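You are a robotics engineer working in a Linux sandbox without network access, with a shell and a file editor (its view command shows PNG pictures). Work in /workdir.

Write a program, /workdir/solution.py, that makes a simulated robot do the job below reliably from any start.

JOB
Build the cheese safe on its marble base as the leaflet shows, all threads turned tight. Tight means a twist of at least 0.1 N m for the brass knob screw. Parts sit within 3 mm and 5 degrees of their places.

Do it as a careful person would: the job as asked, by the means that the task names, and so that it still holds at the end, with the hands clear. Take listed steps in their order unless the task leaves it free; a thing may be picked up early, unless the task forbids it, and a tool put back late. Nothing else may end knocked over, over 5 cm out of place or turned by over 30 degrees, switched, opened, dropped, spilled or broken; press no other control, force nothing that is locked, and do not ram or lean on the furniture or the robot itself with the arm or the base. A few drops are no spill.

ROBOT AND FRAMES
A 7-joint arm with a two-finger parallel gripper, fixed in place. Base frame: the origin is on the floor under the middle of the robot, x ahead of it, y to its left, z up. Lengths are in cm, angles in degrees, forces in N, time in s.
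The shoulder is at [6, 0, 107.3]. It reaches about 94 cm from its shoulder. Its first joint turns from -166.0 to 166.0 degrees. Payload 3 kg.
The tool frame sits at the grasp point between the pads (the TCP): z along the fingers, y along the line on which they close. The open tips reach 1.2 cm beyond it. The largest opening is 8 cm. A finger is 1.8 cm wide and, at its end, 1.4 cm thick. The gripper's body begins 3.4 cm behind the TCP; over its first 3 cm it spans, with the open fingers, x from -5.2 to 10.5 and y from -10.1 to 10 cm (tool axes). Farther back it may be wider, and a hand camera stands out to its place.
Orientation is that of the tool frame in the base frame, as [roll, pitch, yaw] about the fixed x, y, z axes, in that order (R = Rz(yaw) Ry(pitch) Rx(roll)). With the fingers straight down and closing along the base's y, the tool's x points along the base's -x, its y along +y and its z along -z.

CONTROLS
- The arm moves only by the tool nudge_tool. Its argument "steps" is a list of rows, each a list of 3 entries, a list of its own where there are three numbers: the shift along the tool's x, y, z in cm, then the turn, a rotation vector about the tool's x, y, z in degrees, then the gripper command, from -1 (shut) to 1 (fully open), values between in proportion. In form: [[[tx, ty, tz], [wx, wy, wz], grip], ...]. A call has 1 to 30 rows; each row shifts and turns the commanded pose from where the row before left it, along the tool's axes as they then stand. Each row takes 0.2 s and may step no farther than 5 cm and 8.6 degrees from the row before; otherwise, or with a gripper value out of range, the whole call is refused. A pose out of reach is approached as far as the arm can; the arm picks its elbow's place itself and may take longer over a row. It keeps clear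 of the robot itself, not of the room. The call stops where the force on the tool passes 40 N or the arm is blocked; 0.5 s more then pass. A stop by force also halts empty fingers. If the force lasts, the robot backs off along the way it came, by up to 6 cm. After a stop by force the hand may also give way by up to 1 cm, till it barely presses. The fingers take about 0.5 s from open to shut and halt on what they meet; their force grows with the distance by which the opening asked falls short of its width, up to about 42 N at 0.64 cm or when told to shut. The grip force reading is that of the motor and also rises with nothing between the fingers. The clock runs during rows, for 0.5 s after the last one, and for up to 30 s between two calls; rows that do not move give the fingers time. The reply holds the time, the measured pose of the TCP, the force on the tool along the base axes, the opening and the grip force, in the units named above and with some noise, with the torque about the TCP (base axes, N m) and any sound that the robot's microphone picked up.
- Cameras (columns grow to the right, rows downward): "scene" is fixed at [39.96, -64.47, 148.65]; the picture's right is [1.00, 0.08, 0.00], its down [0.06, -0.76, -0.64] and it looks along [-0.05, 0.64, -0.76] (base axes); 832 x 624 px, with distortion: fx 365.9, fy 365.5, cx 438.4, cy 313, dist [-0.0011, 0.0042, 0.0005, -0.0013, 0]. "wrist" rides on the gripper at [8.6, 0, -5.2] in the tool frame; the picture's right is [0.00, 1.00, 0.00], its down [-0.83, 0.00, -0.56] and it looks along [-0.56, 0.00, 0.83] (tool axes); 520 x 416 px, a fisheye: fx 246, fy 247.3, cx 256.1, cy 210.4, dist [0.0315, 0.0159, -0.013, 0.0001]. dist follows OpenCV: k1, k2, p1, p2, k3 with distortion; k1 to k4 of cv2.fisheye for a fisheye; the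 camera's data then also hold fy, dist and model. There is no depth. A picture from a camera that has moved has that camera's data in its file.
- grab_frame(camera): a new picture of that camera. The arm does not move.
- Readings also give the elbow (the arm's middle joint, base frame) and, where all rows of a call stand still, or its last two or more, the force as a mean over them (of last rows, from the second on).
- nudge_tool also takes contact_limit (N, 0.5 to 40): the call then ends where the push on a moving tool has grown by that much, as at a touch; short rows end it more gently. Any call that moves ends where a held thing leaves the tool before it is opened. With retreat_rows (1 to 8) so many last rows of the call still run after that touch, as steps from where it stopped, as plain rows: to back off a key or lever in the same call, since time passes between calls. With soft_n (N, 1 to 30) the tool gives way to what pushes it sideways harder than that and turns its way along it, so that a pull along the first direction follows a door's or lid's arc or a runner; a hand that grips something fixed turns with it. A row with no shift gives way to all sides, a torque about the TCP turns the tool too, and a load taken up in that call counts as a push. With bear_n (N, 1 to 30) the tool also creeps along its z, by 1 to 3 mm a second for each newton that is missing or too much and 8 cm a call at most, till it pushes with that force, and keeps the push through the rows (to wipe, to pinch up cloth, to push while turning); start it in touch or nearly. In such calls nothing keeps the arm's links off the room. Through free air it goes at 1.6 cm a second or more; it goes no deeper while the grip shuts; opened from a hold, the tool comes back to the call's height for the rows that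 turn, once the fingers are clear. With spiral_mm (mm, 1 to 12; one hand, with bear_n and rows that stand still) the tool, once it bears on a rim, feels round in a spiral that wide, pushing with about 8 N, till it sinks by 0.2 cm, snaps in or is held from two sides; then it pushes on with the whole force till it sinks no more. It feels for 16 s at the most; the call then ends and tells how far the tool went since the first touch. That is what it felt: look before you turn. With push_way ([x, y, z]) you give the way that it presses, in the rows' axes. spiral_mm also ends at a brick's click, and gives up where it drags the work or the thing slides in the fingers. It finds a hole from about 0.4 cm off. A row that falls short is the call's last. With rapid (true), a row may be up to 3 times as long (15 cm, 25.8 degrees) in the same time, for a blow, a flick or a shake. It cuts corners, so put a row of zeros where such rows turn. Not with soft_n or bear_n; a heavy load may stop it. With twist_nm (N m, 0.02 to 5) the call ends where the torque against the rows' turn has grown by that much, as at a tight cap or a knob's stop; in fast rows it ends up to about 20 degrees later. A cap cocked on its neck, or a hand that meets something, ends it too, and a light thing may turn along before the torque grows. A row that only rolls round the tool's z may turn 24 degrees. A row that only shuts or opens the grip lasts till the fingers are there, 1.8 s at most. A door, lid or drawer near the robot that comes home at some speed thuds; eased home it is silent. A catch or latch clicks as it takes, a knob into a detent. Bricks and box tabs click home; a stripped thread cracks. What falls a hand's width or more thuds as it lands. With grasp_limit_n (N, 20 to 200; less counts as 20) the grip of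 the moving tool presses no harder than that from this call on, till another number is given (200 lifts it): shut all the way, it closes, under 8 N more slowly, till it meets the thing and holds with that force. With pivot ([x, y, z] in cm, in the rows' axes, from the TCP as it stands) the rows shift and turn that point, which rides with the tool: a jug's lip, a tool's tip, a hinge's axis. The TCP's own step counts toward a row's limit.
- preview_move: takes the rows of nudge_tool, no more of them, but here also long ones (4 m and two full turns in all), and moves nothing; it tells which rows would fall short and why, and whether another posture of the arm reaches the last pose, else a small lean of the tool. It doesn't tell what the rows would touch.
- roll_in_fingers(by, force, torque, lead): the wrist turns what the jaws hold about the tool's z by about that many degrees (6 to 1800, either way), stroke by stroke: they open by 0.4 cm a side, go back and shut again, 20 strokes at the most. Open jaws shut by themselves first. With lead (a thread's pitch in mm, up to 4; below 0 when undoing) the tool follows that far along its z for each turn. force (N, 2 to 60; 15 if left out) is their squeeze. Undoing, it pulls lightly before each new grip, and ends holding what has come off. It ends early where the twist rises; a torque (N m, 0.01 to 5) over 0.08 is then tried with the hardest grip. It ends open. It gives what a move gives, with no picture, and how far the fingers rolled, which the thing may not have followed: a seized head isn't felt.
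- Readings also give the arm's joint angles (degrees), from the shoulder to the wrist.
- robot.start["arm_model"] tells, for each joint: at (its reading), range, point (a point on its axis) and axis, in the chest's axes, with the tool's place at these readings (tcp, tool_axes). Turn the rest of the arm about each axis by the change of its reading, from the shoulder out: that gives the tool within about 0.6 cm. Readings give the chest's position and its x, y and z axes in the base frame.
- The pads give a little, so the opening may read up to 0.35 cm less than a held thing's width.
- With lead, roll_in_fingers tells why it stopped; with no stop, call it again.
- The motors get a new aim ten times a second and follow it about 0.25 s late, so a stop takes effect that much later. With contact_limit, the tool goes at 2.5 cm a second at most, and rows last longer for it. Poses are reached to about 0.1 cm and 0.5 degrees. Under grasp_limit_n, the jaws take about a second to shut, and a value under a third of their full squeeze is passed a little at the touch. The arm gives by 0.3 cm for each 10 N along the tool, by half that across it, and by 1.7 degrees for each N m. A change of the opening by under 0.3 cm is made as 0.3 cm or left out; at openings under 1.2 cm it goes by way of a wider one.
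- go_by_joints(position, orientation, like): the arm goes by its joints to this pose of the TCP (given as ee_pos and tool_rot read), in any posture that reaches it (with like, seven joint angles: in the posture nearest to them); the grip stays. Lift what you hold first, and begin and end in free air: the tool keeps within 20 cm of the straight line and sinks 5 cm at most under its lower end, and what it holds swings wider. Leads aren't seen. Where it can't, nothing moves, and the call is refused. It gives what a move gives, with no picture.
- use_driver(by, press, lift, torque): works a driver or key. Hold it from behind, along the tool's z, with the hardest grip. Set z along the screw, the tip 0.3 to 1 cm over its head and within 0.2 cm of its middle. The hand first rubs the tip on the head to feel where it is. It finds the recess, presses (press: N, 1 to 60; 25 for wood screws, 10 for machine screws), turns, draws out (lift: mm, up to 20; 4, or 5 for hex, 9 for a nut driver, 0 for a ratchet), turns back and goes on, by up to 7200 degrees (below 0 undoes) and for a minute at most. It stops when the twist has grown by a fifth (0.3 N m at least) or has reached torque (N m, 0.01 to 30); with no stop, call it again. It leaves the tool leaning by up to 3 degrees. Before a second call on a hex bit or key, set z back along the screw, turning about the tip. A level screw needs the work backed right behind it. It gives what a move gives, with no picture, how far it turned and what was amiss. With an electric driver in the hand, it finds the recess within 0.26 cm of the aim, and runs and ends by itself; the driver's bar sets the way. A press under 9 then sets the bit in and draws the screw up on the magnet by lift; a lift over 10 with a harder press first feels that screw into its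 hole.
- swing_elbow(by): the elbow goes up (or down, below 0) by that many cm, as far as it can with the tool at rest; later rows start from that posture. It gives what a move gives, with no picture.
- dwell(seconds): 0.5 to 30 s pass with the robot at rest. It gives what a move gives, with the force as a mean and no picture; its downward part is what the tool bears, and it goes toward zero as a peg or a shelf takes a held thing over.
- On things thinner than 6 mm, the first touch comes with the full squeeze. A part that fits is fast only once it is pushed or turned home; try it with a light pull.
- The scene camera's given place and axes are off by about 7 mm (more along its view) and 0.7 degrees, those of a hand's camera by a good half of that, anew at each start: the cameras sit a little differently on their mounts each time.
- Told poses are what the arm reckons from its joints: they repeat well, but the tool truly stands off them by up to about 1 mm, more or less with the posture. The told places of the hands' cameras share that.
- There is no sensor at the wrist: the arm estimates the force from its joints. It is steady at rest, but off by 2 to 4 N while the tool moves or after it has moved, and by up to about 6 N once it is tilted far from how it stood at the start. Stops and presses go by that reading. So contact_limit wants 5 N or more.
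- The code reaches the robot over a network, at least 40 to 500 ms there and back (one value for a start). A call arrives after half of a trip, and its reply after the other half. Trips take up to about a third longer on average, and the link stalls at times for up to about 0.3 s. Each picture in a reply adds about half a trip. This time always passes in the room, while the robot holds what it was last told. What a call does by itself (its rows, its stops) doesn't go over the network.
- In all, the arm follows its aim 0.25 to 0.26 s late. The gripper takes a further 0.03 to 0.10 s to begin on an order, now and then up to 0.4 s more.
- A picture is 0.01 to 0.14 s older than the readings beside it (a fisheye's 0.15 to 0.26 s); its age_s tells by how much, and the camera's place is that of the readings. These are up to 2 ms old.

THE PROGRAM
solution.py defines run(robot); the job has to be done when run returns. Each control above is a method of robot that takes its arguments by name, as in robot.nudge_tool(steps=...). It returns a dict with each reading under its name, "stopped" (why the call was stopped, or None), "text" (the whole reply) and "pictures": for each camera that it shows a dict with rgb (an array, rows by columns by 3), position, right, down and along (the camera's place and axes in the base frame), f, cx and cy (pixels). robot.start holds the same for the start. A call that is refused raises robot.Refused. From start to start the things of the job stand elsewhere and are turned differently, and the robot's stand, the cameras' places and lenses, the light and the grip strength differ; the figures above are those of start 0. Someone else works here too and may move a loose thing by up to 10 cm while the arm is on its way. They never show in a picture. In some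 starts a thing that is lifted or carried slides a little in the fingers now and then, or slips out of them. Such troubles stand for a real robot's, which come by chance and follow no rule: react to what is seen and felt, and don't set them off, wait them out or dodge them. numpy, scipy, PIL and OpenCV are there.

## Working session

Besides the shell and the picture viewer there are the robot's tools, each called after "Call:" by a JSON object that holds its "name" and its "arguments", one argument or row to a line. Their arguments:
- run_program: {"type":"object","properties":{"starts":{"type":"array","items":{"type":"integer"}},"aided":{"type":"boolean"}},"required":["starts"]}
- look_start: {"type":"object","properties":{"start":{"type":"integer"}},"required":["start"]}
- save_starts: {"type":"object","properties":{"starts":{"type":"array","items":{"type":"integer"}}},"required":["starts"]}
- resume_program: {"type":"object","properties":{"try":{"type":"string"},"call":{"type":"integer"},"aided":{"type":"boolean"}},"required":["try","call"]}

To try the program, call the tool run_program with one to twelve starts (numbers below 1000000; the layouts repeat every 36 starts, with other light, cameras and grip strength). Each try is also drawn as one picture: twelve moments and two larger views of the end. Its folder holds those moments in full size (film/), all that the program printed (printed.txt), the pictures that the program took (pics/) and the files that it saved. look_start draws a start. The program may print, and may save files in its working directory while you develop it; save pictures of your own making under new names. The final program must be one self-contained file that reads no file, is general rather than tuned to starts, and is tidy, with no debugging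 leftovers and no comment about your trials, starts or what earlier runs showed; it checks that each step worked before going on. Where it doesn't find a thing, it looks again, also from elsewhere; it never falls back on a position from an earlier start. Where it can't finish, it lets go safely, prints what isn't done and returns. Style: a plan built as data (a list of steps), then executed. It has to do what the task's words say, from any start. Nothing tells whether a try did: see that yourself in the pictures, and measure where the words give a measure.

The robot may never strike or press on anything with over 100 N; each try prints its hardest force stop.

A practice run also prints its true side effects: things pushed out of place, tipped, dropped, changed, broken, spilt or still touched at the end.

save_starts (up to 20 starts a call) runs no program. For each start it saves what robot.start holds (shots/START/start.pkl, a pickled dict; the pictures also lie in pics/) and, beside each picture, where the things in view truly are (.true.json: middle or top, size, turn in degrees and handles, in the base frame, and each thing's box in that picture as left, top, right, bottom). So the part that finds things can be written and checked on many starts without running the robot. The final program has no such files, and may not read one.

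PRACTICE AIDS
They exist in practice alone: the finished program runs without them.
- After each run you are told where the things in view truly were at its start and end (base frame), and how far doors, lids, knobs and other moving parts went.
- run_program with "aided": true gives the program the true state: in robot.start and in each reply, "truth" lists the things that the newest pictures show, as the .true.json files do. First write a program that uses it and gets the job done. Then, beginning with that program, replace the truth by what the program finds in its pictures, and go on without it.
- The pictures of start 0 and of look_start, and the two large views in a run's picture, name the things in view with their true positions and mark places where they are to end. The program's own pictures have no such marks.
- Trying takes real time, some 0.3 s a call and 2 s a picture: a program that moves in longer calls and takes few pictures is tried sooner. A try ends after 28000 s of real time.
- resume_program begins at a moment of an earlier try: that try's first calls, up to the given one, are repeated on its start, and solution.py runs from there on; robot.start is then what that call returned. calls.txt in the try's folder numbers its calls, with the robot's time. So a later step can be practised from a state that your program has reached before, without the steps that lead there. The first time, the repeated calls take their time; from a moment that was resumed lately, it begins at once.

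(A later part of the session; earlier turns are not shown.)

```bash
cd /workdir && cat src/g_bench.py
```

```text
# ------------------------------------------------------------------------------------- bench

CRUISE = 24.7           # the empty hand's height over the table, clear of all but the leaflet
HEADROOM, SIDEROOM = 3.0, 2.5
SURVEY = ([(48, a, 108, -8) for a in (55, 75, 95)] + [(68, a, 106, -15) for a in range(85, -16, -20)]
          + [(48, a, 108, -8) for a in (-25, -5, 15, 35)])      # distance, azimuth, height, tilt
CONTENTS = {"stand": [("post", (x, y, SEAT)) for x, y in PITS],
            "rack": [("panel", (x, y, SEAT)) for x, y in SLOTS],
            "block": [("screw", (0, -3, 3.2)), ("driver", (0, 3, 0.5))]}


class Thing:
    """Something on the table. One that is carried by another, or by the arm, is placed in that frame."""

    def __init__(self, kind, place=None, carrier=None):
        self.kind, self.shape, self.place, self.carrier = kind, SHAPES[kind], place, carrier
        self.lost = False       # its place is unknown
        self.fallen = False     # it may lie anyhow and on anything
        self.colours = None     # how common each colour is on it
        self.home = None        # its seat in the holder that it was taken from

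    @property
    def pose(self):
        return self.carrier.pose @ self.place if self.carrier else self.place

    @pose.setter
    def pose(self, pose):
        self.place = self.carrier.pose.inverse() @ pose if self.carrier else pose

    @property
    def ground(self):
        """What stands on the table for it: its holder, or itself."""
        return self.carrier if isinstance(self.carrier, Thing) else self

    def hand_to(self, carrier):
        pose, self.carrier = self.pose, carrier
        self.pose = pose


class Bench:
    """What is known of the table, and the ways to move over it and to look at it."""

    def __init__(self, arm):
        self.arm, self.things = arm, []
        self.table_z = self.table_tint = self.table = None

    def all(self, kind):
        return [thing for thing in self.things if thing.kind == kind]

    def one(self, kind):
        return self.all(kind)[0]

    def load(self, carrier):
        return [thing for thing in self.things if thing.carrier is carrier]

    def standing(self, *exempt):
        """The things whose places are known, but for what the hand holds."""
        return [thing for thing in self.things
                if thing not in exempt and thing.carrier is not self.arm and not thing.lost]

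    def surroundings(self, *exempt):
        """All standing things as one shape."""
        shape = Shape()
        for thing in self.standing(*exempt):
            shape.include(thing.shape, thing.pose)
        return shape

    def items(self, *exempt):
        return [(thing.shape, thing.pose) for thing in self.standing(*exempt)]

    def scene(self, *exempt):
        """The table and what stands on it, as (shape, pose)."""
        return [(TABLE, self.table)] + self.items(*exempt)

    def from_edge(self, point):
        """How far inside the table's outline a point lies."""
        return (TABLE_HALF - np.abs(self.table.inverse()(point)[:2])).min()

    def table_gap(self, points):
        return -TABLE.depths(self.table.inverse()(points)).max()

    def free_spots(self, part):
        """Places on the table with room around them, the handiest first."""
        spots = spots_in_reach(50, self.table_z)
        rooms = cKDTree(self.surroundings(part).cloud[:, :2]).query(spots[:, :2])[0]
        merits = np.array([min(room, 12, 1.5 * self.from_edge(spot)) - 0.04 * norm(spot - part.pose.p)
                           - 0.5 * max(0.0, norm(spot - SHOULDER) - 80) for spot, room in zip(spots, rooms)])
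        merits[rooms < np.abs(part.shape.cloud[:, :2]).max() * 1.42 + 1] = -99
        for _ in range(5):
            spot = spots[merits.argmax()]
            merits[np.linalg.norm(spots - spot, axis=1) < 7] -= 50
            yield spot

    # Moving

    def way_to(self, goal, low):
        """Stations that lead over everything to above the goal.

        A held part is carried low, to keep a fall short. The empty hand cruises, or if low keeps the goal's height.
        """
        arm, shares = self.arm, np.linspace(0, 1, 40)[:, None]
        relief = Relief(self.items(), self.table_z).widened(SIDEROOM)
        start, end = arm.stations_to(goal)
        line = start + shares * (end - start)
        least = np.maximum(line[:, 2], self.table_z + CRUISE)
        if self.load(arm) or low:
            least = np.r_[np.full(len(line) - 1, low * end[2]), end[2]]
        body = np.vstack([hand_cloud(arm.width)] + [held.place(held.shape.cloud) for held in self.load(arm)])
        bodies = np.array([body @ pose_at(station).R.T for station in line])
        across = unit(np.cross(Z, end[:3] - start[:3]))

        def bent(first, second):
            way = line.copy()
            way[:, :3] += 3 * shares * (1 - shares) * ((1 - shares) * first + shares * second) * across
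            needed = way[:, 2] + HEADROOM - relief.gap(bodies + way[:, None, :3])
            way[:, 2] = ndimage.grey_closing(np.maximum(needed, least), 5)
            return way

        def risk(way):
            falls = way[:, 2] + bodies[..., 2].min(1) - self.table_z
            exposure = [1 + 0.25 * fall + 0.7 * max(0.0, 8 - self.from_edge(p)) + max(0.0, norm(p - SHOULDER) - 82)
                        for fall, p in zip(falls, way[:, :3])]
            return np.linalg.norm(np.diff(way[:, :3], axis=0, prepend=[start[:3]]), axis=1) @ exposure

        bends = product(range(-24, 25, 12), repeat=2)
        way = min((bent(*bend) for bend in bends), key=risk) if self.load(arm) else bent(0, 0)
        tall = self.surroundings().cloud
        tall = tall[tall[:, 2] > self.table_z + 10]
        for station in way:
            station[2] += next((extra for extra in range(0, 12, 2) if clearance(
                within_reach(pose_at(station).raised(extra)), arm.width, tall) > 1.5), 12)
        stairs = np.repeat(way, 2, axis=0)
        stairs[1:-1, 2] = np.repeat(np.maximum(way[1:, 2], way[:-1, 2]), 2)
        return [start, *stairs]

    def fly(self, goal, low=False):
        """Goes over everything to above the goal, as near as the arm reaches at that height."""
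        arm, loaded = self.arm, bool(self.load(self.arm))
        spare = min(1.2, max(0.3, min(spare_reach(arm.aim), spare_reach(goal))))
        path = [within_reach(pose, spare) for pose in through(self.way_to(goal, low), 2 if loaded else 3.5)]
        arm.go(path)
        arm.raise_elbow()
        if arm.aim.gap(path[-1])[0] > 0.3 or arm.aim.gap(path[-1])[1] > 1:
            arm.move(path[-1])

    def look_from(self, tool, low=False):
        self.fly(tool, low)
        return self.arm.picture()

    # Measuring

    def outline_of(self, thing):
        """The shape of a thing with all that sits in it."""
        shape = Shape().include(thing.shape, Pose())
        for part in self.load(thing):
            shape.include(part.shape, part.place)
        if thing.kind == "rack":        # panels lean in its slots
            shape.rows = thing.shape.rows
        if any(part.kind == "roof" for part in self.load(thing)):
            shape.rows = shape.rows[shape.rows[:, 2] > ROOF_SEAT + 1]
            shape.walls = [(z[z > KNOB_SEAT], radius[z > KNOB_SEAT], slope[z > KNOB_SEAT], *rest)
                           for z, radius, slope, *rest in shape.walls]
        return shape

    def blockers(self, thing, tool, near):
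        """What may hide a thing near a point from the camera."""
        return [(other.shape, tool @ other.place if other.carrier is self.arm else other.pose)
                for other in self.things if thing not in (other, other.carrier) and not other.lost
                and (other.carrier is self.arm or norm(other.pose.p - near) < 35)]

    def fit(self, thing, views, spread, pose=None, **options):
        """Fits a thing, with all that sits in it, to the pictures."""
        shape, pose = self.outline_of(thing), pose or thing.pose
        for view in views:
            view.blockers = self.blockers(thing, view.tool, pose.p)
        fit = fit_pose(views, shape, pose, spread, **options)
        dbg_fit(thing.kind, views, shape, pose, fit)
        return fit

    def confirm(self, thing, view, doubt=0.3):
        """Whether a thing that stands on the table is about where it was; its place is refined if so."""
        if thing.fallen:
            view.blockers = self.blockers(thing, view.tool, thing.pose.p)
            fit = fit_fallen([view], thing.kind, thing.pose, doubt=0.15)
            return fit.quality > 0.3 or fit.count < 20
        spin, least = 0 if thing.kind in ROUND else 3 * doubt, 0.72 if thing.kind == "rack" else 0.58
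        fit = self.fit(thing, [view], (doubt, doubt, 0.04, 0, 0, spin), moves=SLID_ON_TABLE,
                       enough=least + (0.16 if doubt > 0.25 else 0.02))
        if fit.quality < least or fit.count < 20:
            return False
        thing.pose = Pose.upright([*fit.pose.p[:2], self.table_z], fit.pose.yaw)
        return True

    # Finding

    def survey(self, turned=0.0):
        """Pictures of the whole table, from high up."""
        arm, views = self.arm, []
        for distance, angle, height, tilt in SURVEY:
            angle += turned
            tool = Pose(around(distance, angle, height), pointing(angle, tilt))
            if self.table_z is None:
                start, end = arm.stations_to(tool)
                arm.go(through([start, np.r_[start[:2], end[2], start[3:]], end], 3.5))
            else:
                self.fly(tool)
            views.append(arm.picture())
        return views

    def chart(self, views, centre=None, half=None):
        low, high = ((-20, -65), (105, 105)) if centre is None else (centre[:2] - half, centre[:2] + half)
        for view in views:
            view.camera = view.tool @ self.arm.mount
            view.blockers = [(held.shape, view.tool @ held.place) for held in self.load(self.arm)]
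        return Chart(views, self.table_tint, self.table_z, low, high)

    def find_table(self, chart):
        """Fits the table's outline to the views from over it, in which its sides are hidden."""
        def fit(pose):
            views = [view for view in chart.views if (np.abs(pose.inverse()(view.camera.p)[:2]) < TABLE_HALF).all()]
            return fit_pose(views, TABLE, pose, (1, 1, 0, 0, 0, 1), reaches=(9, 7, 5, 4, 3, 2, 1.5))

        best = max(map(fit, chart.table_poses()), key=lambda fit: fit.support)
        dbg("table", best.quality, best.pose.p, best.pose.yaw)
        if best.quality < 0.5:
            raise Trouble("the table's edges were not found")
        self.table = best.pose

    def find(self, thing, chart, yaws=None, rough=False):
        """Looks for a thing in the chart and checks the likeliest places by their edges."""
        period, least, looks = LOOKS[thing.kind]
        if any(part.kind == "roof" for part in self.load(thing)):
            looks = [(material, ROOF_SEAT + height, *rest) for material, height, *rest in LOOKS["roof"][2]]
        distances = np.linalg.norm(chart.places - SHOULDER[:2], axis=-1)
        allowed = (distances > 28) & (distances < 108)
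        if self.table:
            allowed &= chart.within(self.table(TABLE.cloud))
        for other in self.standing(thing) if thing.lost else ():
            if other.carrier is None:
                allowed &= ~chart.within(other.pose(other.shape.cloud))
        spread = (0.5, 0.5, 1.5 * rough, 3 * (thing.kind == "leaflet"), 0, 3 * (thing.kind not in ROUND))
        reaches = (10, 8, 6, 4, 3, 2) if rough or thing.kind == "leaflet" else (4, 3, 2, 1.5)
        found = []
        for score, pose in chart.candidates(looks, yaws or range(0, period or 1, 6), allowed, 3):
            if score > least and not (found and found[0][0] > score + 1):
                views = sorted(chart.views, key=lambda v: norm(v.camera.p - pose.p) - 99 * v.shows(pose.p[None])[0])
                fit = self.fit(thing, views[:1 if rough else 4], spread, pose, reaches=reaches,
                               moves=SLID_ON_TABLE, enough=0.74)
                if fit.quality > 0.55:
                    found.append((score + fit.quality, fit.pose))
        if found:
            thing.pose, thing.lost = max(found, key=lambda entry: entry[0])[1], False
        dbg("find", thing.kind, [(round(float(f[0]), 2), f[1].p) for f in found])
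        return bool(found)

    def discover(self, kind, chart, **options):
        """Adds a thing, with what it holds, if the chart shows it."""
        thing = Thing(kind, Pose())
        group = [thing] + [Thing(part, Pose(at), thing) for part, at in CONTENTS.get(kind, [])]
        thing.lost = True
        self.things += group
        if not self.find(thing, chart, range(-150, 30, 4) if kind == "leaflet" else None, **options):
            del self.things[-len(group):]
        return not thing.lost

    def find_again(self, thing):
        """Looks for a thing that is no longer where it was: nearby first, then everywhere."""
        dbg("find again", thing.kind)
        if thing.fallen:
            return self.trace(thing)
        was, facing = thing.pose, azimuth(thing.pose.p)
        yaws = None if thing.kind in ROUND else list(was.yaw + np.arange(-45, 46, 5))
        views = [self.look_from(Pose(was.p + 32 * Z + 9 * toward(facing + side), pointing(facing + yaw, -8)))
                 for side, yaw in ((120, 0), (0, -20), (-120, 0))]
        if not (self.find(thing, self.chart(views, was.p, 28), yaws) or
                self.find(thing, self.chart(self.survey()), yaws)):
            raise Trouble(f"the {thing.kind} was not found again")

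    # Tracing a fallen part

    def learn_colours(self, part, views):
        """Notes a part's colours, to know it again. Of beech, only the lit faces differ from the table."""
        scene, bins = self.scene(part) + [(FALLEN_SHAPES[part.kind], part.pose)], []
        for view in views:
            indices = render(view, scene, -0.08)[1]
            bins.append(colour_bins(view, indices == 0, blur_for(part.kind))[indices == len(scene) - 1])
        bins = np.sort(np.concatenate(bins))
        part.colours = palette(bins[int(0.7 * len(bins)):] if part.kind in BEECH else bins, 1.5)

    def guesses(self, part, views, low, high, count, hunch=None):
        """How a part may lie in a box, as (colour score, edge fit) for the three likeliest spots and for a hunch."""
        shape, scene, found = FALLEN_SHAPES[part.kind], self.scene(part), []
        clues = Clues(views, scene, part)
        settled = sorted(map(clues.settle, clues.spots(low, high, count)), key=lambda entry: -entry[0])
        for score, ways in settled:
            middle = ways[-1][0](shape.middle)
            if len(found) < 4 and all(norm(middle - fit.pose(shape.middle)) > 1.0 for _, fit in found):
                near = sorted(views, key=lambda view: norm(view.camera.p - middle))[:5]
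                for view in near:
                    view.blockers = scene[1:]
                fits = [fit_lookalikes(near, part.kind, *way) for way in ways + [(hunch, False)] * bool(hunch and not found)]
                for fit in fits:
                    fit.quality -= 0.3 * clues.misfit(fit.pose)
                found.append((score, max(fits, key=lambda fit: fit.support)))
                dbg("guess", part.kind, (score, found[-1][1].quality), found[-1][1].count, found[-1][1].pose(shape.middle), found[-1][1].pose.lean, tuple(fit.quality for fit in fits))
        dbg_guess(self, part, views, low, high, count, hunch)
        return found

    def views_round(self, point, low=False):
        facing = azimuth(point)
        return [self.look_from(Pose(point - 3 * toward(facing + yaw), pointing(facing + yaw)), low)
                for yaw in ((-65, 45, 155) if low else (195, 120, 45, -30, -105))]

    def examine(self, part, far_views=()):
        """Looks closely at a fallen part from all round, from over its full length; tells whether it is there."""
        shape = FALLEN_SHAPES[part.kind]
        middle, size = part.pose(shape.middle), np.ptp(shape.cloud, axis=0).max()
        over = np.r_[middle[:2], part.pose(shape.cloud)[:, 2].min() + min(size, 13) + 4]
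        views = self.views_round(over, low=True) + list(far_views)
        found = self.guesses(part, views, middle - size / 3 - 1, middle + size / 3 + 1, 2, part.pose)
        dbg_truth(part.kind)
        fits = [fit for _, fit in found if fit.quality > 0.52]
        if fits:
            part.pose = max(fits, key=lambda fit: fit.support).pose
        return bool(fits)

    def trace(self, part):
        """Finds a part however it lies: near where it was last known to be, or else anywhere on the table."""
        self.arm.grip(OPEN)
        fell = np.r_[part.pose.p[:2], self.table_z + 0.3]
        part.carrier, part.place, part.lost, part.fallen = None, Pose(fell), True, True
        views, corners = self.views_round(fell), self.table(TABLE.cloud)[:, :2]
        dbg("TRACE", part.kind, fell); dbg_truth(part.kind)
        for low, high in ((fell[:2] - 22, fell[:2] + 22), (corners.min(0), corners.max(0))):
            found = self.guesses(part, views, [*low, fell[2]], [*high, fell[2] + 19], 9)
            for _, fit in sorted(found, key=lambda e: 0.005 * norm(e[1].pose.p - fell) - e[0] - e[1].quality):
                if norm(fit.pose.p - SHOULDER) < 100:
                    part.place, part.lost = fit.pose, False
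                    if self.examine(part, views[:5:2]):
                        return
                    part.place, part.lost = Pose(fell), True
            if len(views) == 5:
                views += self.survey()
        raise Trouble(f"the {part.kind} was not found again")

    # Calibrating

    def calibrate(self):
        """Finds the camera's true mount from views of the base, and the table's height by touch."""
        arm, base = self.arm, self.one("base")
        facing, start, views = azimuth(base.pose.p), base.pose, []
        for yaw, tilt, ahead in ((0, 20, -12), (-80, 0, 0), (0, -25, 6), (90, 0, 0), (170, 0, 0)):
            views.append(self.look_from(Pose(start.p + ahead * toward(facing + yaw), pointing(facing + yaw, tilt))))

        def placed(x, view):
            return start.varied([*x[6:9], 0, 0, x[9]]), view.tool @ arm.told_mount.varied(x)

        def solve(x, doubt):
            sightings = [(view, base.shape, lambda x, view=view: placed(x, view)) for view in views]
            fit = fit_edges(sightings, [0.5] * 3 + [0.7] * 3 + [1, 1, doubt, 2], (4, 3, 2, 1.5, 1.5), x)
            dbg("calibration", fit.x, fit.quality, start.p)
            return fit, placed(fit.x, views[0])[0]

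        marks = np.array([(x, y, SLAB) for x, y in CORNERS] + [ROD_TOP * Z])
        wide = grid(x=(2.4, 0.3), y=(2.4, 0.3), z=(2, 0.5), rz=(2, 2))
        seen = [view.project(self.fit(base, [view], (1, 1, 1, 1, 1, 2), moves=wide).pose(marks)) for view in views]

        def misses(x):
            return np.concatenate([x] + [(view.project(placed(x, view)[0](marks), placed(x, view)[1]) - uv).ravel()
                                         for view, uv in zip(views, seen)])

        fit, pose = solve(least_squares(misses, np.zeros(10), loss="soft_l1").x, 1.5)
        if fit.quality < 0.85:
            return False
        arm.grip(0)
        on_rod = Pose(pose.p + (ROD_TOP + TIP) * Z, pointing(facing + 170))
        arm.creep(on_rod.raised(1.5))
        missed = arm.feel(on_rod.raised(-1.0), pace=0.1)
        touched = arm.pose.p[2] - ROD_TOP - TIP
        arm.move(arm.aim.raised(3))
        arm.grip(OPEN)
        if missed:
            return False
        start = pose.raised(touched - pose.p[2])
        fit, base.pose = solve(np.r_[fit.x[:6], np.zeros(4)], 0.03)
        self.table_z, arm.mount = base.pose.p[2], arm.told_mount.varied(fit.x)
        return True
```

```bash
cd /workdir && cat src/f_arm.py; cat dev/lib.py dev/dbg.py dev/build.py
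```

```text
# --------------------------------------------------------------------------------------- arm

SHOULDER = np.array([6.0, 0.0, 107.3])
UPPER_ARM, FOREARM, HAND_LONG, WRIST_OFFSET, LINK_RADIUS = 32.65, 39.25, 20.7, 8.8, 5.8
DOWN = np.diag([-1.0, 1.0, -1.0])
OPEN, TIP, FINGER_HALF = 8.0, 1.2, 0.9
HAND_BOXES = np.array([[(-2.4, -10.4, -10), (2.4, 10.4, -3.4)],      # palm
                       [(0, -1.5, -10), (10.5, 1.5, -4.8)],          # camera
                       [(-5.3, -3.0, -10), (0, 3.0, -4.5)],          # its counterpart
                       [(-3.7, -10.2, -16), (3.7, 0, -10)]])         # the lug on the flange


class Trouble(Exception):
    """A step did not go as planned."""


def azimuth(p):
    return heading(p - SHOULDER)


def around(distance, angle, z):
    """The point at that distance and azimuth from the shoulder, and at that height."""
    return SHOULDER * (1, 1, 0) + distance * toward(angle) + z * Z


def pointing(yaw, tilt=0.0):
    """Fingers down with the camera behind the given heading, then tipped toward that heading."""
    return turn(yaw * Z) @ DOWN @ turn(-tilt * Y)


def hand_yaw(R):
    return heading(-(swing(R[:, 2], -Z) @ R)[:, 0])


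def tilt_of(tool):
    return angle_between(tool.R[:, 2], -Z)


def wrist_of(tool):
    """Where the wrist joint sits for a pose of the tool."""
    along = tool.R[:, 2]
    back = tool.p - HAND_LONG * along
    out = back - SHOULDER
    return back - WRIST_OFFSET * unit(out - along * (out @ along))


def elbow_of(wrist):
    """Where the elbow sits when it is at its highest."""
    span, out = min(norm(wrist - SHOULDER), UPPER_ARM + FOREARM), unit(wrist - SHOULDER)
    ahead = (span ** 2 + UPPER_ARM ** 2 - FOREARM ** 2) / (2 * span)
    return SHOULDER + ahead * out + np.sqrt(max(UPPER_ARM ** 2 - ahead ** 2, 0)) * unit(Z - out[2] * out)


def spare_reach(tool):
    return UPPER_ARM + FOREARM - norm(wrist_of(tool) - SHOULDER)


def spare_room(tool):
    """How much nearer to the robot's own body the wrist could come."""
    return norm((wrist_of(tool) - SHOULDER)[:2]) - 20


def wrist_roll(tool):
    """The hand's heading relative to the arm, unwrapped about the middle of the last joint's range."""
    return wrap(hand_yaw(tool.R) - azimuth(tool.p) - 45) + 45


def spare_roll(tool):
    return 164 - abs(wrist_roll(tool) - 45) - 0.6 * max(0.0, tilt_of(tool) - 15)


def within_reach(tool, spare=1.2):
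    """The pose, drawn toward the robot as far as the arm's length asks."""
    for _ in range(3):
        tool = tool.shifted(-max(0.0, spare - spare_reach(tool)) * toward(azimuth(tool.p)))
    return tool


def finger_boxes(opening):
    inner = opening / 2
    return np.array([[(-half, a, low), (half, b, high)]
                     for half, thick, low, high in ((FINGER_HALF, 1.4, -TIP, TIP), (1.1, 2.7, -3.4, -TIP))
                     for a, b in ((inner, inner + thick), (-inner - thick, -inner))])


def cloud_of(boxes):
    shape = Shape()
    for low, high in boxes:
        shape.block(low, high)
    return shape.cloud


BODY_CLOUD = cloud_of(HAND_BOXES)


@cache
def finger_cloud(opening):
    return cloud_of(finger_boxes(opening))


def hand_cloud(opening):
    return np.vstack([BODY_CLOUD, finger_cloud(opening)])


def clearance(tool, opening, cloud):
    """How far the hand and the forearm stay from the points. The fingers' gap counts fourfold."""
    cloud = cloud[np.abs(cloud[:, :2] - tool.p[:2]).max(1) < 35]
    if not len(cloud):
        return 20.0
    local = tool.inverse()(cloud)

    def gap(beyond):
        return (np.linalg.norm(np.maximum(beyond, 0), axis=1) + np.minimum(beyond.max(1), 0)).min(initial=20)

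    close = local[np.abs(local).max(1) < 9]
    gaps = [gap(np.maximum(low - local, local - high)) for low, high in HAND_BOXES]
    gaps += [4 * gap(np.maximum(low - close, close - high)) for low, high in finger_boxes(opening)]
    gaps.append(gap(np.c_[np.hypot(local[:, 0], local[:, 1]) - 5.3, np.abs(local[:, 2] + 18.5) - 8.7]))

    wrist = wrist_of(tool)
    elbow = elbow_of(wrist)
    fork = wrist + 7.5 * unit(np.cross(wrist - elbow, tool.R[:, 2]))
    for a, b in ((wrist, elbow), (fork, elbow), (wrist, fork)):
        share = np.clip((cloud - a) @ (b - a) / norm(b - a) ** 2, 0, 1)
        gaps.append(np.linalg.norm(cloud - a - share[:, None] * (b - a), axis=1).min() - LINK_RADIUS)
    return min(gaps)


def eased(length, pace, first, last):
    """Shares of a way, in steps that grow from first to pace and shrink again to last."""
    rising, falling = [], []
    while sum(rising) + sum(falling) < length or not falling:
        up, down = min(pace, first * 1.8 ** len(rising)), min(pace, last * 1.8 ** len(falling))
        if down <= up or not falling:
            falling.append(down)
        else:
            rising.append(up)
    steps = np.array(rising + falling[::-1])
    return np.cumsum(steps) / steps.sum()


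def station_of(pose):
    """A pose of the tool as numbers that can be blended: its place, its heading and its tilt."""
    yaw = hand_yaw(pose.R)
    return np.r_[pose.p, yaw, turn_of(pointing(yaw).T @ pose.R)]


def pose_at(station):
    return Pose(station[:3], pointing(station[3]) @ turn(station[4:]))


def through(stations, pace):
    """Poses along the way through the stations, at most a pace apart, with a soft start and end."""
    legs = np.diff(stations, axis=0)
    turns = np.abs(legs[:, 3]) + np.linalg.norm(legs[:, 4:], axis=1)
    marks = np.r_[0, np.cumsum(np.maximum(np.linalg.norm(legs[:, :3], axis=1), turns * pace / 7.5) + 1e-6)]
    stops = marks[-1] * eased(marks[-1], pace, min(0.7, pace), min(0.3, pace))
    return [pose_at(station) for station in np.array([np.interp(stops, marks, c) for c in np.transpose(stations)]).T]


def straight(start, end, pace):
    a, b = station_of(start), station_of(end)
    b[3] = a[3] + wrap(b[3] - a[3])
    return through([a, b], pace)


class Arm:
    """The robot's controls in terms of poses."""

    def __init__(self, robot):
        self.robot, self.opening, self.last_view = robot, OPEN, None
        self.note(robot.start)
        self.told_mount = self.mount = self.pose.inverse() @ told_camera(robot.start["pictures"]["wrist"])

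    def note(self, reply, aim=None, pressing=False):
        """Takes over a reply. The aim is the commanded pose, which the arm follows in small jumps."""
        self.pose = Pose(reply["ee_pos"],
                         Rotation.from_euler("xyz", reply["tool_rot"], degrees=True).as_matrix())
        self.width, self.stopped = reply["width"], reply["stopped"]
        self.last_joint, self.elbow = reply["joint angles"][6], reply["elbow"]
        if aim is None or self.stopped:
            self.aim = self.pose
        elif pressing:
            self.aim = aim
        else:
            self.aim = Pose(self.pose.p + np.clip(aim.p - self.pose.p, -0.08, 0.08),
                            turn(np.clip(turn_of(aim.R @ self.pose.R.T), -0.33, 0.33)) @ self.pose.R)
        dbg_reply(reply)

    def follow(self, path, pressing=False, **options):
        """Goes through the poses and then rests; tells whether it got to the end."""
        poses = [self.aim] + list(path)
        poses += [poses[-1]] * 3
        for i in range(0, len(poses) - 1, 30):
            batch = poses[i:i + 31]
            steps = [a.inverse() @ b for a, b in zip(batch, batch[1:])]
            rows = [[s.p.tolist(), turn_of(s.R).tolist(), 2 * self.opening / OPEN - 1] for s in steps]
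            self.note(self.robot.nudge_tool(steps=rows, **options), batch[-1], pressing)
            if "left the tool" in (self.stopped or ""):
                raise Trouble("it slipped out of the fingers")
            if self.stopped:
                return False
        return True

    def go(self, path, **options):
        """A move that expects to meet nothing."""
        if not self.follow(path, **options):
            raise Trouble(f"the arm was stopped ({self.stopped})")

    def move(self, goal, pace=2.0):
        self.go(straight(self.aim, goal, pace))

    def creep(self, goal, limit=9.0):
        """A slow move among things that expects to meet nothing."""
        spare = min(1.2, spare_reach(self.aim), spare_reach(goal))
        self.go([within_reach(pose, spare) for pose in straight(self.aim, goal, 1.5)], contact_limit=limit)

    def feel(self, goal, limit=6.0, pace=0.2):
        """A slow straight move that ends at a touch; tells whether it got to the goal."""
        return self.follow(straight(self.aim, goal, pace), pressing=True, contact_limit=limit)

    def stations_to(self, goal):
        """The present station and the goal's, turned the way round that the last joint can go."""
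        a, b = station_of(self.aim), station_of(goal)
        rolled = wrap(wrist_roll(self.aim) + self.last_joint) - self.last_joint
        b[3] = a[3] + wrist_roll(goal) + azimuth(goal.p) - rolled - azimuth(self.aim.p)
        return a, b

    def raise_elbow(self):
        """Brings the elbow back up if it has swivelled aside."""
        sag = elbow_of(wrist_of(self.pose))[2] - self.elbow[2]
        if sag > 4 and tilt_of(self.pose) < 30:
            dbg("elbow", sag)
            self.note(self.robot.swing_elbow(by=sag), self.aim)

    def lift(self, by, limit=15.0):
        self.creep(within_reach(self.aim.raised(by), 0.3), limit)

    def grip(self, opening):
        self.opening = float(np.clip(opening, 0, OPEN))
        self.follow([], pressing=True)

    def picture(self):
        picture = self.robot.grab_frame(camera="wrist")["pictures"]["wrist"]
        self.pose = Pose(self.pose.p, told_camera(picture).R @ self.told_mount.R.T)
        self.last_view = View(picture, self.pose, self.width, self.mount)
        return self.last_view
import glob,pickle,sys
dbg=dbg_guess=dbg_truth=dbg_fit=dbg_reply=dbg_step=lambda *a:None
for _f in sorted(glob.glob('/workdir/src/*.py')): exec(compile(open(_f).read(),_f,'exec'))
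def tool_of(o): return Pose(o['ee_pos'],Rotation.from_euler('xyz',o['tool_rot'],degrees=True).as_matrix())
def save(name,ims,cols=None):
    cols=cols or len(ims); H=max(i.shape[0] for i in ims);W=max(i.shape[1] for i in ims)
    ims=[cv2.copyMakeBorder(np.clip(i,0,255).astype(np.uint8),0,H-i.shape[0],0,W-i.shape[1],0) for i in ims]
    while len(ims)%cols: ims.append(ims[0]*0)
    cv2.imwrite('/workdir/view/'+name+'.png',np.vstack([np.hstack(ims[i:i+cols]) for i in range(0,len(ims),cols)])[:,:,::-1])
def overlay(v,items,size=500,pad=15,box=None):
    S=[v.sight(s,p) for s,p in items]; uv=np.vstack([s[1] for s in S]+[np.zeros((0,2))])
    if box is None:
        if len(uv)==0: box=(0,0,520)
        else:
            lo,hi=uv.min(0)-pad,uv.max(0)+pad; w=(hi-lo).max(); c=(lo+hi)/2; box=(c[0]-w/2,c[1]-w/2,w)
    k=size/box[2]; M=np.array([[k,0,-box[0]*k],[0,k,-box[1]*k]])
    im=np.clip(cv2.warpAffine(v.image,M,(size,size),flags=cv2.INTER_CUBIC),0,255).astype(np.uint8).copy()
    for _,u,n,c in S:
        if len(u)==0: continue
        d,st=v.match(u,n,c,1.5)
        for p,dd,s in zip(u,d,st):
            q=(M@np.r_[p,1]*16).astype(int); cv2.circle(im,tuple(int(a) for a in q),22,(0,255,255) if abs(dd)<.8 and s>2.5 else (255,0,0),-1,cv2.LINE_AA,4)
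    return im
def rect(v,pose,half,res,step=None):
    g=np.arange(-half,half+1e-9,res); P=pose(g[None,:,None]*X-g[:,None,None]*Y)
    im=np.clip(v.sample(v.project(P),v.image),0,255).astype(np.uint8).copy(); n=len(g)
    if step:
        for a in np.arange(-np.floor(half/step)*step,half,step):
            i=int(round((a+half)/res)); ov=im.copy(); cv2.line(ov,(i,0),(i,n),(255,0,0),1); cv2.line(ov,(0,i),(n,i),(255,0,0),1); w=.25 if abs(a)>1e-6 else .6; im=cv2.addWeighted(im,1-w,ov,w,0)
    return im
np.set_printoptions(suppress=True,precision=3,linewidth=150)
def S(p,s=1,sy=None): return Pose(p,np.diag([s,s if sy is None else sy,1]))
def views_of(run):
    out=[]; p=pickle.load(open('/workdir/shots/0/start.pkl','rb'))['pictures']['wrist']
    for tag,im,tp,tR,w,mp,mR in pickle.load(open(glob.glob(f'/workdir/runs/{run}*/views.pkl')[0],'rb')):
        v=View(dict(p,rgb=im),Pose(tp,tR),w,Pose(mp,mR)); v.tag=tag; out.append(v)
    return out
def label(im,t):
    im=np.clip(im,0,255).astype(np.uint8).copy(); cv2.putText(im,str(t),(4,14),0,.5,(255,0,0),1,cv2.LINE_AA); return im
class Run:
    def __init__(s,name):
        s.dir=glob.glob(f'/workdir/runs/{name}')[0]; s.rec=pickle.load(open(s.dir+'/rec.pkl','rb')); s.pics=sorted(glob.glob(s.dir+'/pics/*_wrist.png'),key=lambda f:int(f.split('/')[-1].split('_')[0]))
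    def shape(s,k):
        sh=Shape(); r,sh.walls,sh.solids=s.rec['shapes'][k]; sh.rows=r.astype(float); return sh
    def view(s,i,mount=None):
        m=s.rec['views'][i]; im=cv2.imread(s.pics[len(s.pics)-len(s.rec['views'])+i])[:,:,::-1]
        v=View(dict(rgb=im,f=m['f'][0],fy=m['f'][1],cx=m['c'][0],cy=m['c'][1],dist=m['dist'][::-1][1:]),Pose(*m['tool']),m['width'],mount or Pose(*s.rec['steps'][-1]['mount'])); v.truth=m['truth']; v.index=i; return v
    def fit(s,n):
        kind,tag,views,k,p0,R0,p1,R1,q=s.rec['fits'][n]; V=[]
        for i,cp,cR,bl in views:
            v=s.view(i); v.camera=Pose(cp,cR); v.blockers=[(s.shape(kk),Pose(p,R)) for kk,p,R in bl]; V.append(v)
        return V,s.shape(k),Pose(p0,R0),Pose(p1,R1)
    def show(s,n,size=450,**k):
        V,sh,_,p=s.fit(n); return label(overlay(V[0],[(sh,p)],size,**k),f"{s.dir[14:]} fit{n} q{s.rec['fits'][n][-1]:.2f}")
class FakeArm:
    pose=aim=Pose([40,30,100],DOWN); width=opening=8.0
def table_of(R,st):
    if isinstance(st['table'][2],tuple): return Pose(*st['table'][2])
    import json,os
    f='/workdir/dev/tables.pkl'; T=pickle.load(open(f,'rb')) if os.path.exists(f) else {}; s=int(R.dir.split('start')[-1])%36
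    if s not in T:
        R=Run(sorted(d for d in glob.glob(f'/workdir/runs/02[5-9]_start{s}') if len(glob.glob(d+'/pics/*_wrist.png'))>25)[0].split('/')[-1]); arm=FakeArm(); arm.mount=Pose(*st['mount']); b=Bench(arm); b.table_z,b.table_tint=st['table'][:2]
        b.find_table(b.chart([R.view(i) for i in range(13)])); T[s]=(b.table.p,b.table.R); pickle.dump(T,open(f,'wb'))
    return Pose(*T[s])
def world(run,name):
    """A Hands object with the world model of a run at a step"""
    R=Run(run); st=[s for s in R.rec['steps'] if s['name'].startswith(name)][-1]; arm=FakeArm(); arm.mount=Pose(*st['mount']); b=Bench(arm); b.table_z,b.table_tint=st['table'][:2]; b.table=table_of(R,st)
    b.things=[Thing(k,Pose(*p)) for k,p,_ in st['things']]
    for t,(_,_,c) in zip(b.things,st['things']): t.carrier=None if c is None else arm if c<0 else b.things[c]
    for t,(l,f,c,h) in zip(b.things,st.get('extra',[])):
        t.lost,t.fallen=l,f; t.home=h and Seat(b.things[h[0]],Pose(*h[1]),h[2],h[3])
        if c: t.colours=np.zeros(np.prod(BINS),np.float32); t.colours[c[0]]=c[1]
    return R,b,Hands(b)
def explain(h,tool,opening,others):
    gaps={}
    for t in h.bench.standing():
        c=clearance(tool,opening,t.pose(t.shape.cloud))
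        if c<2: gaps[t.kind]=round(min(c,gaps.get(t.kind,9)),2)
    return 'reach %.2f room %.2f roll %.0f tip %.2f'%(spare_reach(tool),h.bench.table_gap(tool(BODY_CLOUD)),spare_roll(tool),h.tip_gap([tool],opening,others)),{k:float(v) for k,v in gaps.items()}


import pickle, time, atexit
np.set_printoptions(suppress=True, precision=2, linewidth=200)
_SKIP=('clock','ee_pos','tool_rot','wrist_force','torque','width','grasp_force','joint angles','elbow','chest position','chest axes','mean force','stopped')
_LOG=open('trace.txt','w'); _REC=dict(views=[],fits=[],steps=[],shapes={}); _N=[0]
_NAMES={'marble base':'base','beech spacer sleeve':'sleeve','round cheese shelf':'shelf','grooved post':'post','gauze panel':'panel','green safe roof':'roof','white china knob':'knob','brass knob screw':'screw','post holder':'stand','panel holder':'rack','screwdriver holder':'block','cross screwdriver':'driver'}
def dbg(*a): print(*[round(float(x),2) if isinstance(x,(float,np.floating)) else tuple(round(float(y),2) for y in x) if isinstance(x,tuple) else x for x in a],file=_LOG,flush=True)
def dbg_reply(o):
    _REC.setdefault('arm',[]).append((_N[0],o['ee_pos'],o['tool_rot'],o['elbow'],o['joint angles']))
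    dbg('  .',_N[0],o['clock'],o['ee_pos'],o['tool_rot'],o.get('mean force',o['wrist_force']),'E%s J%s'%(o['elbow'],o['joint angles']) if 0 else '',o['width'],(o['stopped'] or '')[:90],*[l[:200] for l in o['text'].split('\n') if l.split(':')[0] not in _SKIP and not l.startswith(('joints allow','stopped in row','truth'))])
def dbg_fit(kind,views,shape,pose,fit,tag=''):
    dbg('   fit',len(_REC['fits']),tag,kind,[v.index for v in views],'q%.2f'%fit.quality,'n%d'%fit.count,np.r_[fit.pose.p-pose.p,turn_of(fit.pose.R@pose.R.T)],'|',fit.pose.p,fit.pose.yaw,_truth(kind,fit.pose,views[-1]))
    _REC['fits'].append((kind,tag,[(v.index,v.camera.p,v.camera.R,[(_key(s),p.p,p.R) for s,p in v.blockers]) for v in views],_key(shape),pose.p,pose.R,fit.pose.p,fit.pose.R,fit.quality))
def _key(s):
    k=hash((s.rows.round(2).tobytes(),len(s.solids),len(s.walls))); _REC['shapes'].setdefault(k,(s.rows.astype(np.float32),s.walls,s.solids)); return k
def _truth(kind,pose,v):
    T=[t for t in v.truth if _NAMES.get(t['name'])==kind]
    if not T: return ''
    mid=pose([0,0,SHAPES[kind].cloud[:,2].max()/2]); t=min(T,key=lambda t:norm(t['centre']-mid))
    return f"T {mid-t['centre']} {wrap(pose.yaw-t['yaw']):.0f} tilt {t['tilt']}"
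def _state(b):
    P=lambda p:None if p is None else (p.p,p.R)
    return dict(call=_N[0],mount=P(b.arm.mount),told=P(b.arm.told_mount),opening=b.arm.opening,table=(b.table_z,b.table_tint,P(b.table)),
        things=[(t.kind,P(t.place),-1 if t.carrier is b.arm else b.things.index(t.carrier) if t.carrier else None) for t in b.things],
        extra=[(t.lost,t.fallen,None if t.colours is None or not(t.lost or t.fallen or t.carrier is b.arm or t.kind in('driver','screw')) else (np.flatnonzero(t.colours>1e-6).astype(np.int32),t.colours[t.colours>1e-6]),t.home and (b.things.index(t.home.carrier),P(t.home.place),t.home.mouth,t.home.drop)) for t in b.things])
def dbg_guess(b,part,views,low,high,count,hunch):
    _REC.setdefault('guesses',[]).append(dict(_state(b),part=b.things.index(part),views=[v.index for v in views],box=(np.array(low),np.array(high),count),hunch=hunch and (hunch.p,hunch.R)))
def dbg_step(job,name):
    dbg('STEP',name,'call',_N[0],'cpu %.0f'%time.process_time()); b=job.bench; P=lambda p:None if p is None else (p.p,p.R)
    _REC['steps'].append(dict(_state(b),name=name,was=P(job.block_was))); _STEP[0]=name; _JOB[0]=job
_STEP=[None]; _JOB=[None]
_picture=Arm.picture
def _pic(self):
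    v=_picture(self); v.index=len(_REC['views']); v.truth=_LAST[0].get('truth',[])
    _REC['views'].append(dict(call=_N[0],tool=(v.tool.p,v.tool.R),width=self.width,f=v.focal,c=v.centre,dist=v.distortion,truth=v.truth)); dbg('   view',v.index,'call',_N[0]); return v
Arm.picture=_pic; _LAST=[None]
_SEEN={}
def _watch(o):
    for t in o.get('truth',[]):
        k=_NAMES.get(t['name'],t['name'])
        if k in('post','panel'): continue
        c=np.array(t['centre']); old=_SEEN.get(k); _SEEN[k]=(c,_N[0])
        if old is not None and norm(c-old[0])>1 and abs(c[2]-old[0][2])<.3 and c[2]<(83 if k=='base' else 77): dbg('MOVED',k,old[0],'->',c,'calls',old[1],_N[0])
def dbg_truth(kind):
    dbg('TRUTH',kind,[(t['centre'],t['yaw'],t['tilt']) for t in _LAST[0].get('truth',[]) if _NAMES.get(t['name'])==kind and (kind not in('post','panel') or t['tilt']>3 or abs(t['centre'][2]-80.8)>.3 and kind=='post' or kind=='panel' and min(abs(t['centre'][2]-z) for z in (79.7,81.1))>.3)])
class _Robot:
    def __init__(s,r): s._r=r; s.start=r.start; s.Refused=r.Refused
    def __getattr__(s,n):
        def call(**k):
            _N[0]+=1; _LAST[0]=getattr(s._r,n)(**k); _watch(_LAST[0]); return _LAST[0]
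        return call
_run=run
RESUME=None
def run(robot):
    robot=_Robot(robot)
    try:
        if RESUME:
            folder,name=RESUME; st=[s for s in pickle.load(open(f'/workdir/runs/{folder}/rec.pkl','rb'))['steps'] if s['name']==name][-1] if isinstance(folder,str) else folder
            _N[0]=st['call']; robot.start=dict(robot.start); robot.start['pictures']=robot.grab_frame(camera='wrist')['pictures']
            init=Job.__init__
            def restore(job,r):
                init(job,r); b=job.bench; job.arm.mount=Pose(*st['mount']); job.arm.told_mount=Pose(*st['told']); job.arm.opening=st['opening']; b.table_z,b.table_tint,b.table=*st['table'][:2],Pose(*st['table'][2])
                b.things=[Thing(k,Pose(*p)) for k,p,_ in st['things']]
                for t,(_,_,c) in zip(b.things,st['things']): t.carrier=None if c is None else job.arm if c<0 else b.things[c]
                for t,(l,f,c,h) in zip(b.things,st.get('extra',[])):
                    t.lost,t.fallen=l,f; t.home=h and Seat(b.things[h[0]],Pose(*h[1]),h[2],h[3])
                    if c: t.colours=np.zeros(np.prod(BINS),np.float32); t.colours[c[0]]=c[1]
                job.block_was=st.get('was') and Pose(*st['was'])
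                if job.hands.held: job.hands.goals=job.hands.rests(job.hands.held)
                job.base=b.one('base'); job.views=None; job.arm.picture()
            Job.__init__=restore; del PLAN[:[p[0] for p in PLAN].index(name)]
        _run(robot)
    finally:
        dbg('END cpu %.0f'%time.process_time()); pickle.dump(_REC,open('rec.pkl','wb'))
"""build.py [final] | [resume RUN 'step name'] | [tail files]"""
import glob,sys,re,pickle
s=''.join(open(f).read() for f in sorted(glob.glob('/workdir/src/*.py')))
a=sys.argv[1:]
if a[:1]==['final']:
    s=''.join(l for l in s.splitlines(True) if not re.match(r'\s*dbg\w*\(',l))
else:
    s+=open('/workdir/dev/dbg.py').read()
    if a[:1]==['resume']:
        import numpy as np
        folder=glob.glob(f'/workdir/runs/{a[1]}*')[0]; st=[x for x in pickle.load(open(folder+'/rec.pkl','rb'))['steps'] if x['name'].startswith(a[2])][-1]
        if not isinstance(st['table'][2],tuple):
            g={}; exec(open('/workdir/dev/lib.py').read(),g); t=g['table_of'](g['Run'](folder.split('/')[-1]),st); st['table']=(*st['table'][:2],(t.p,t.R))
        s+=f"\nRESUME=(pickle.loads({pickle.dumps(st)!r}),{st['name']!r})\n"; print('resume',folder.split('workdir/')[1],'call',st['call']); a=a[3:]
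    for f in a: s+=open(f).read()
open('/workdir/solution.py','w').write(s); compile(s,'solution.py','exec')
```

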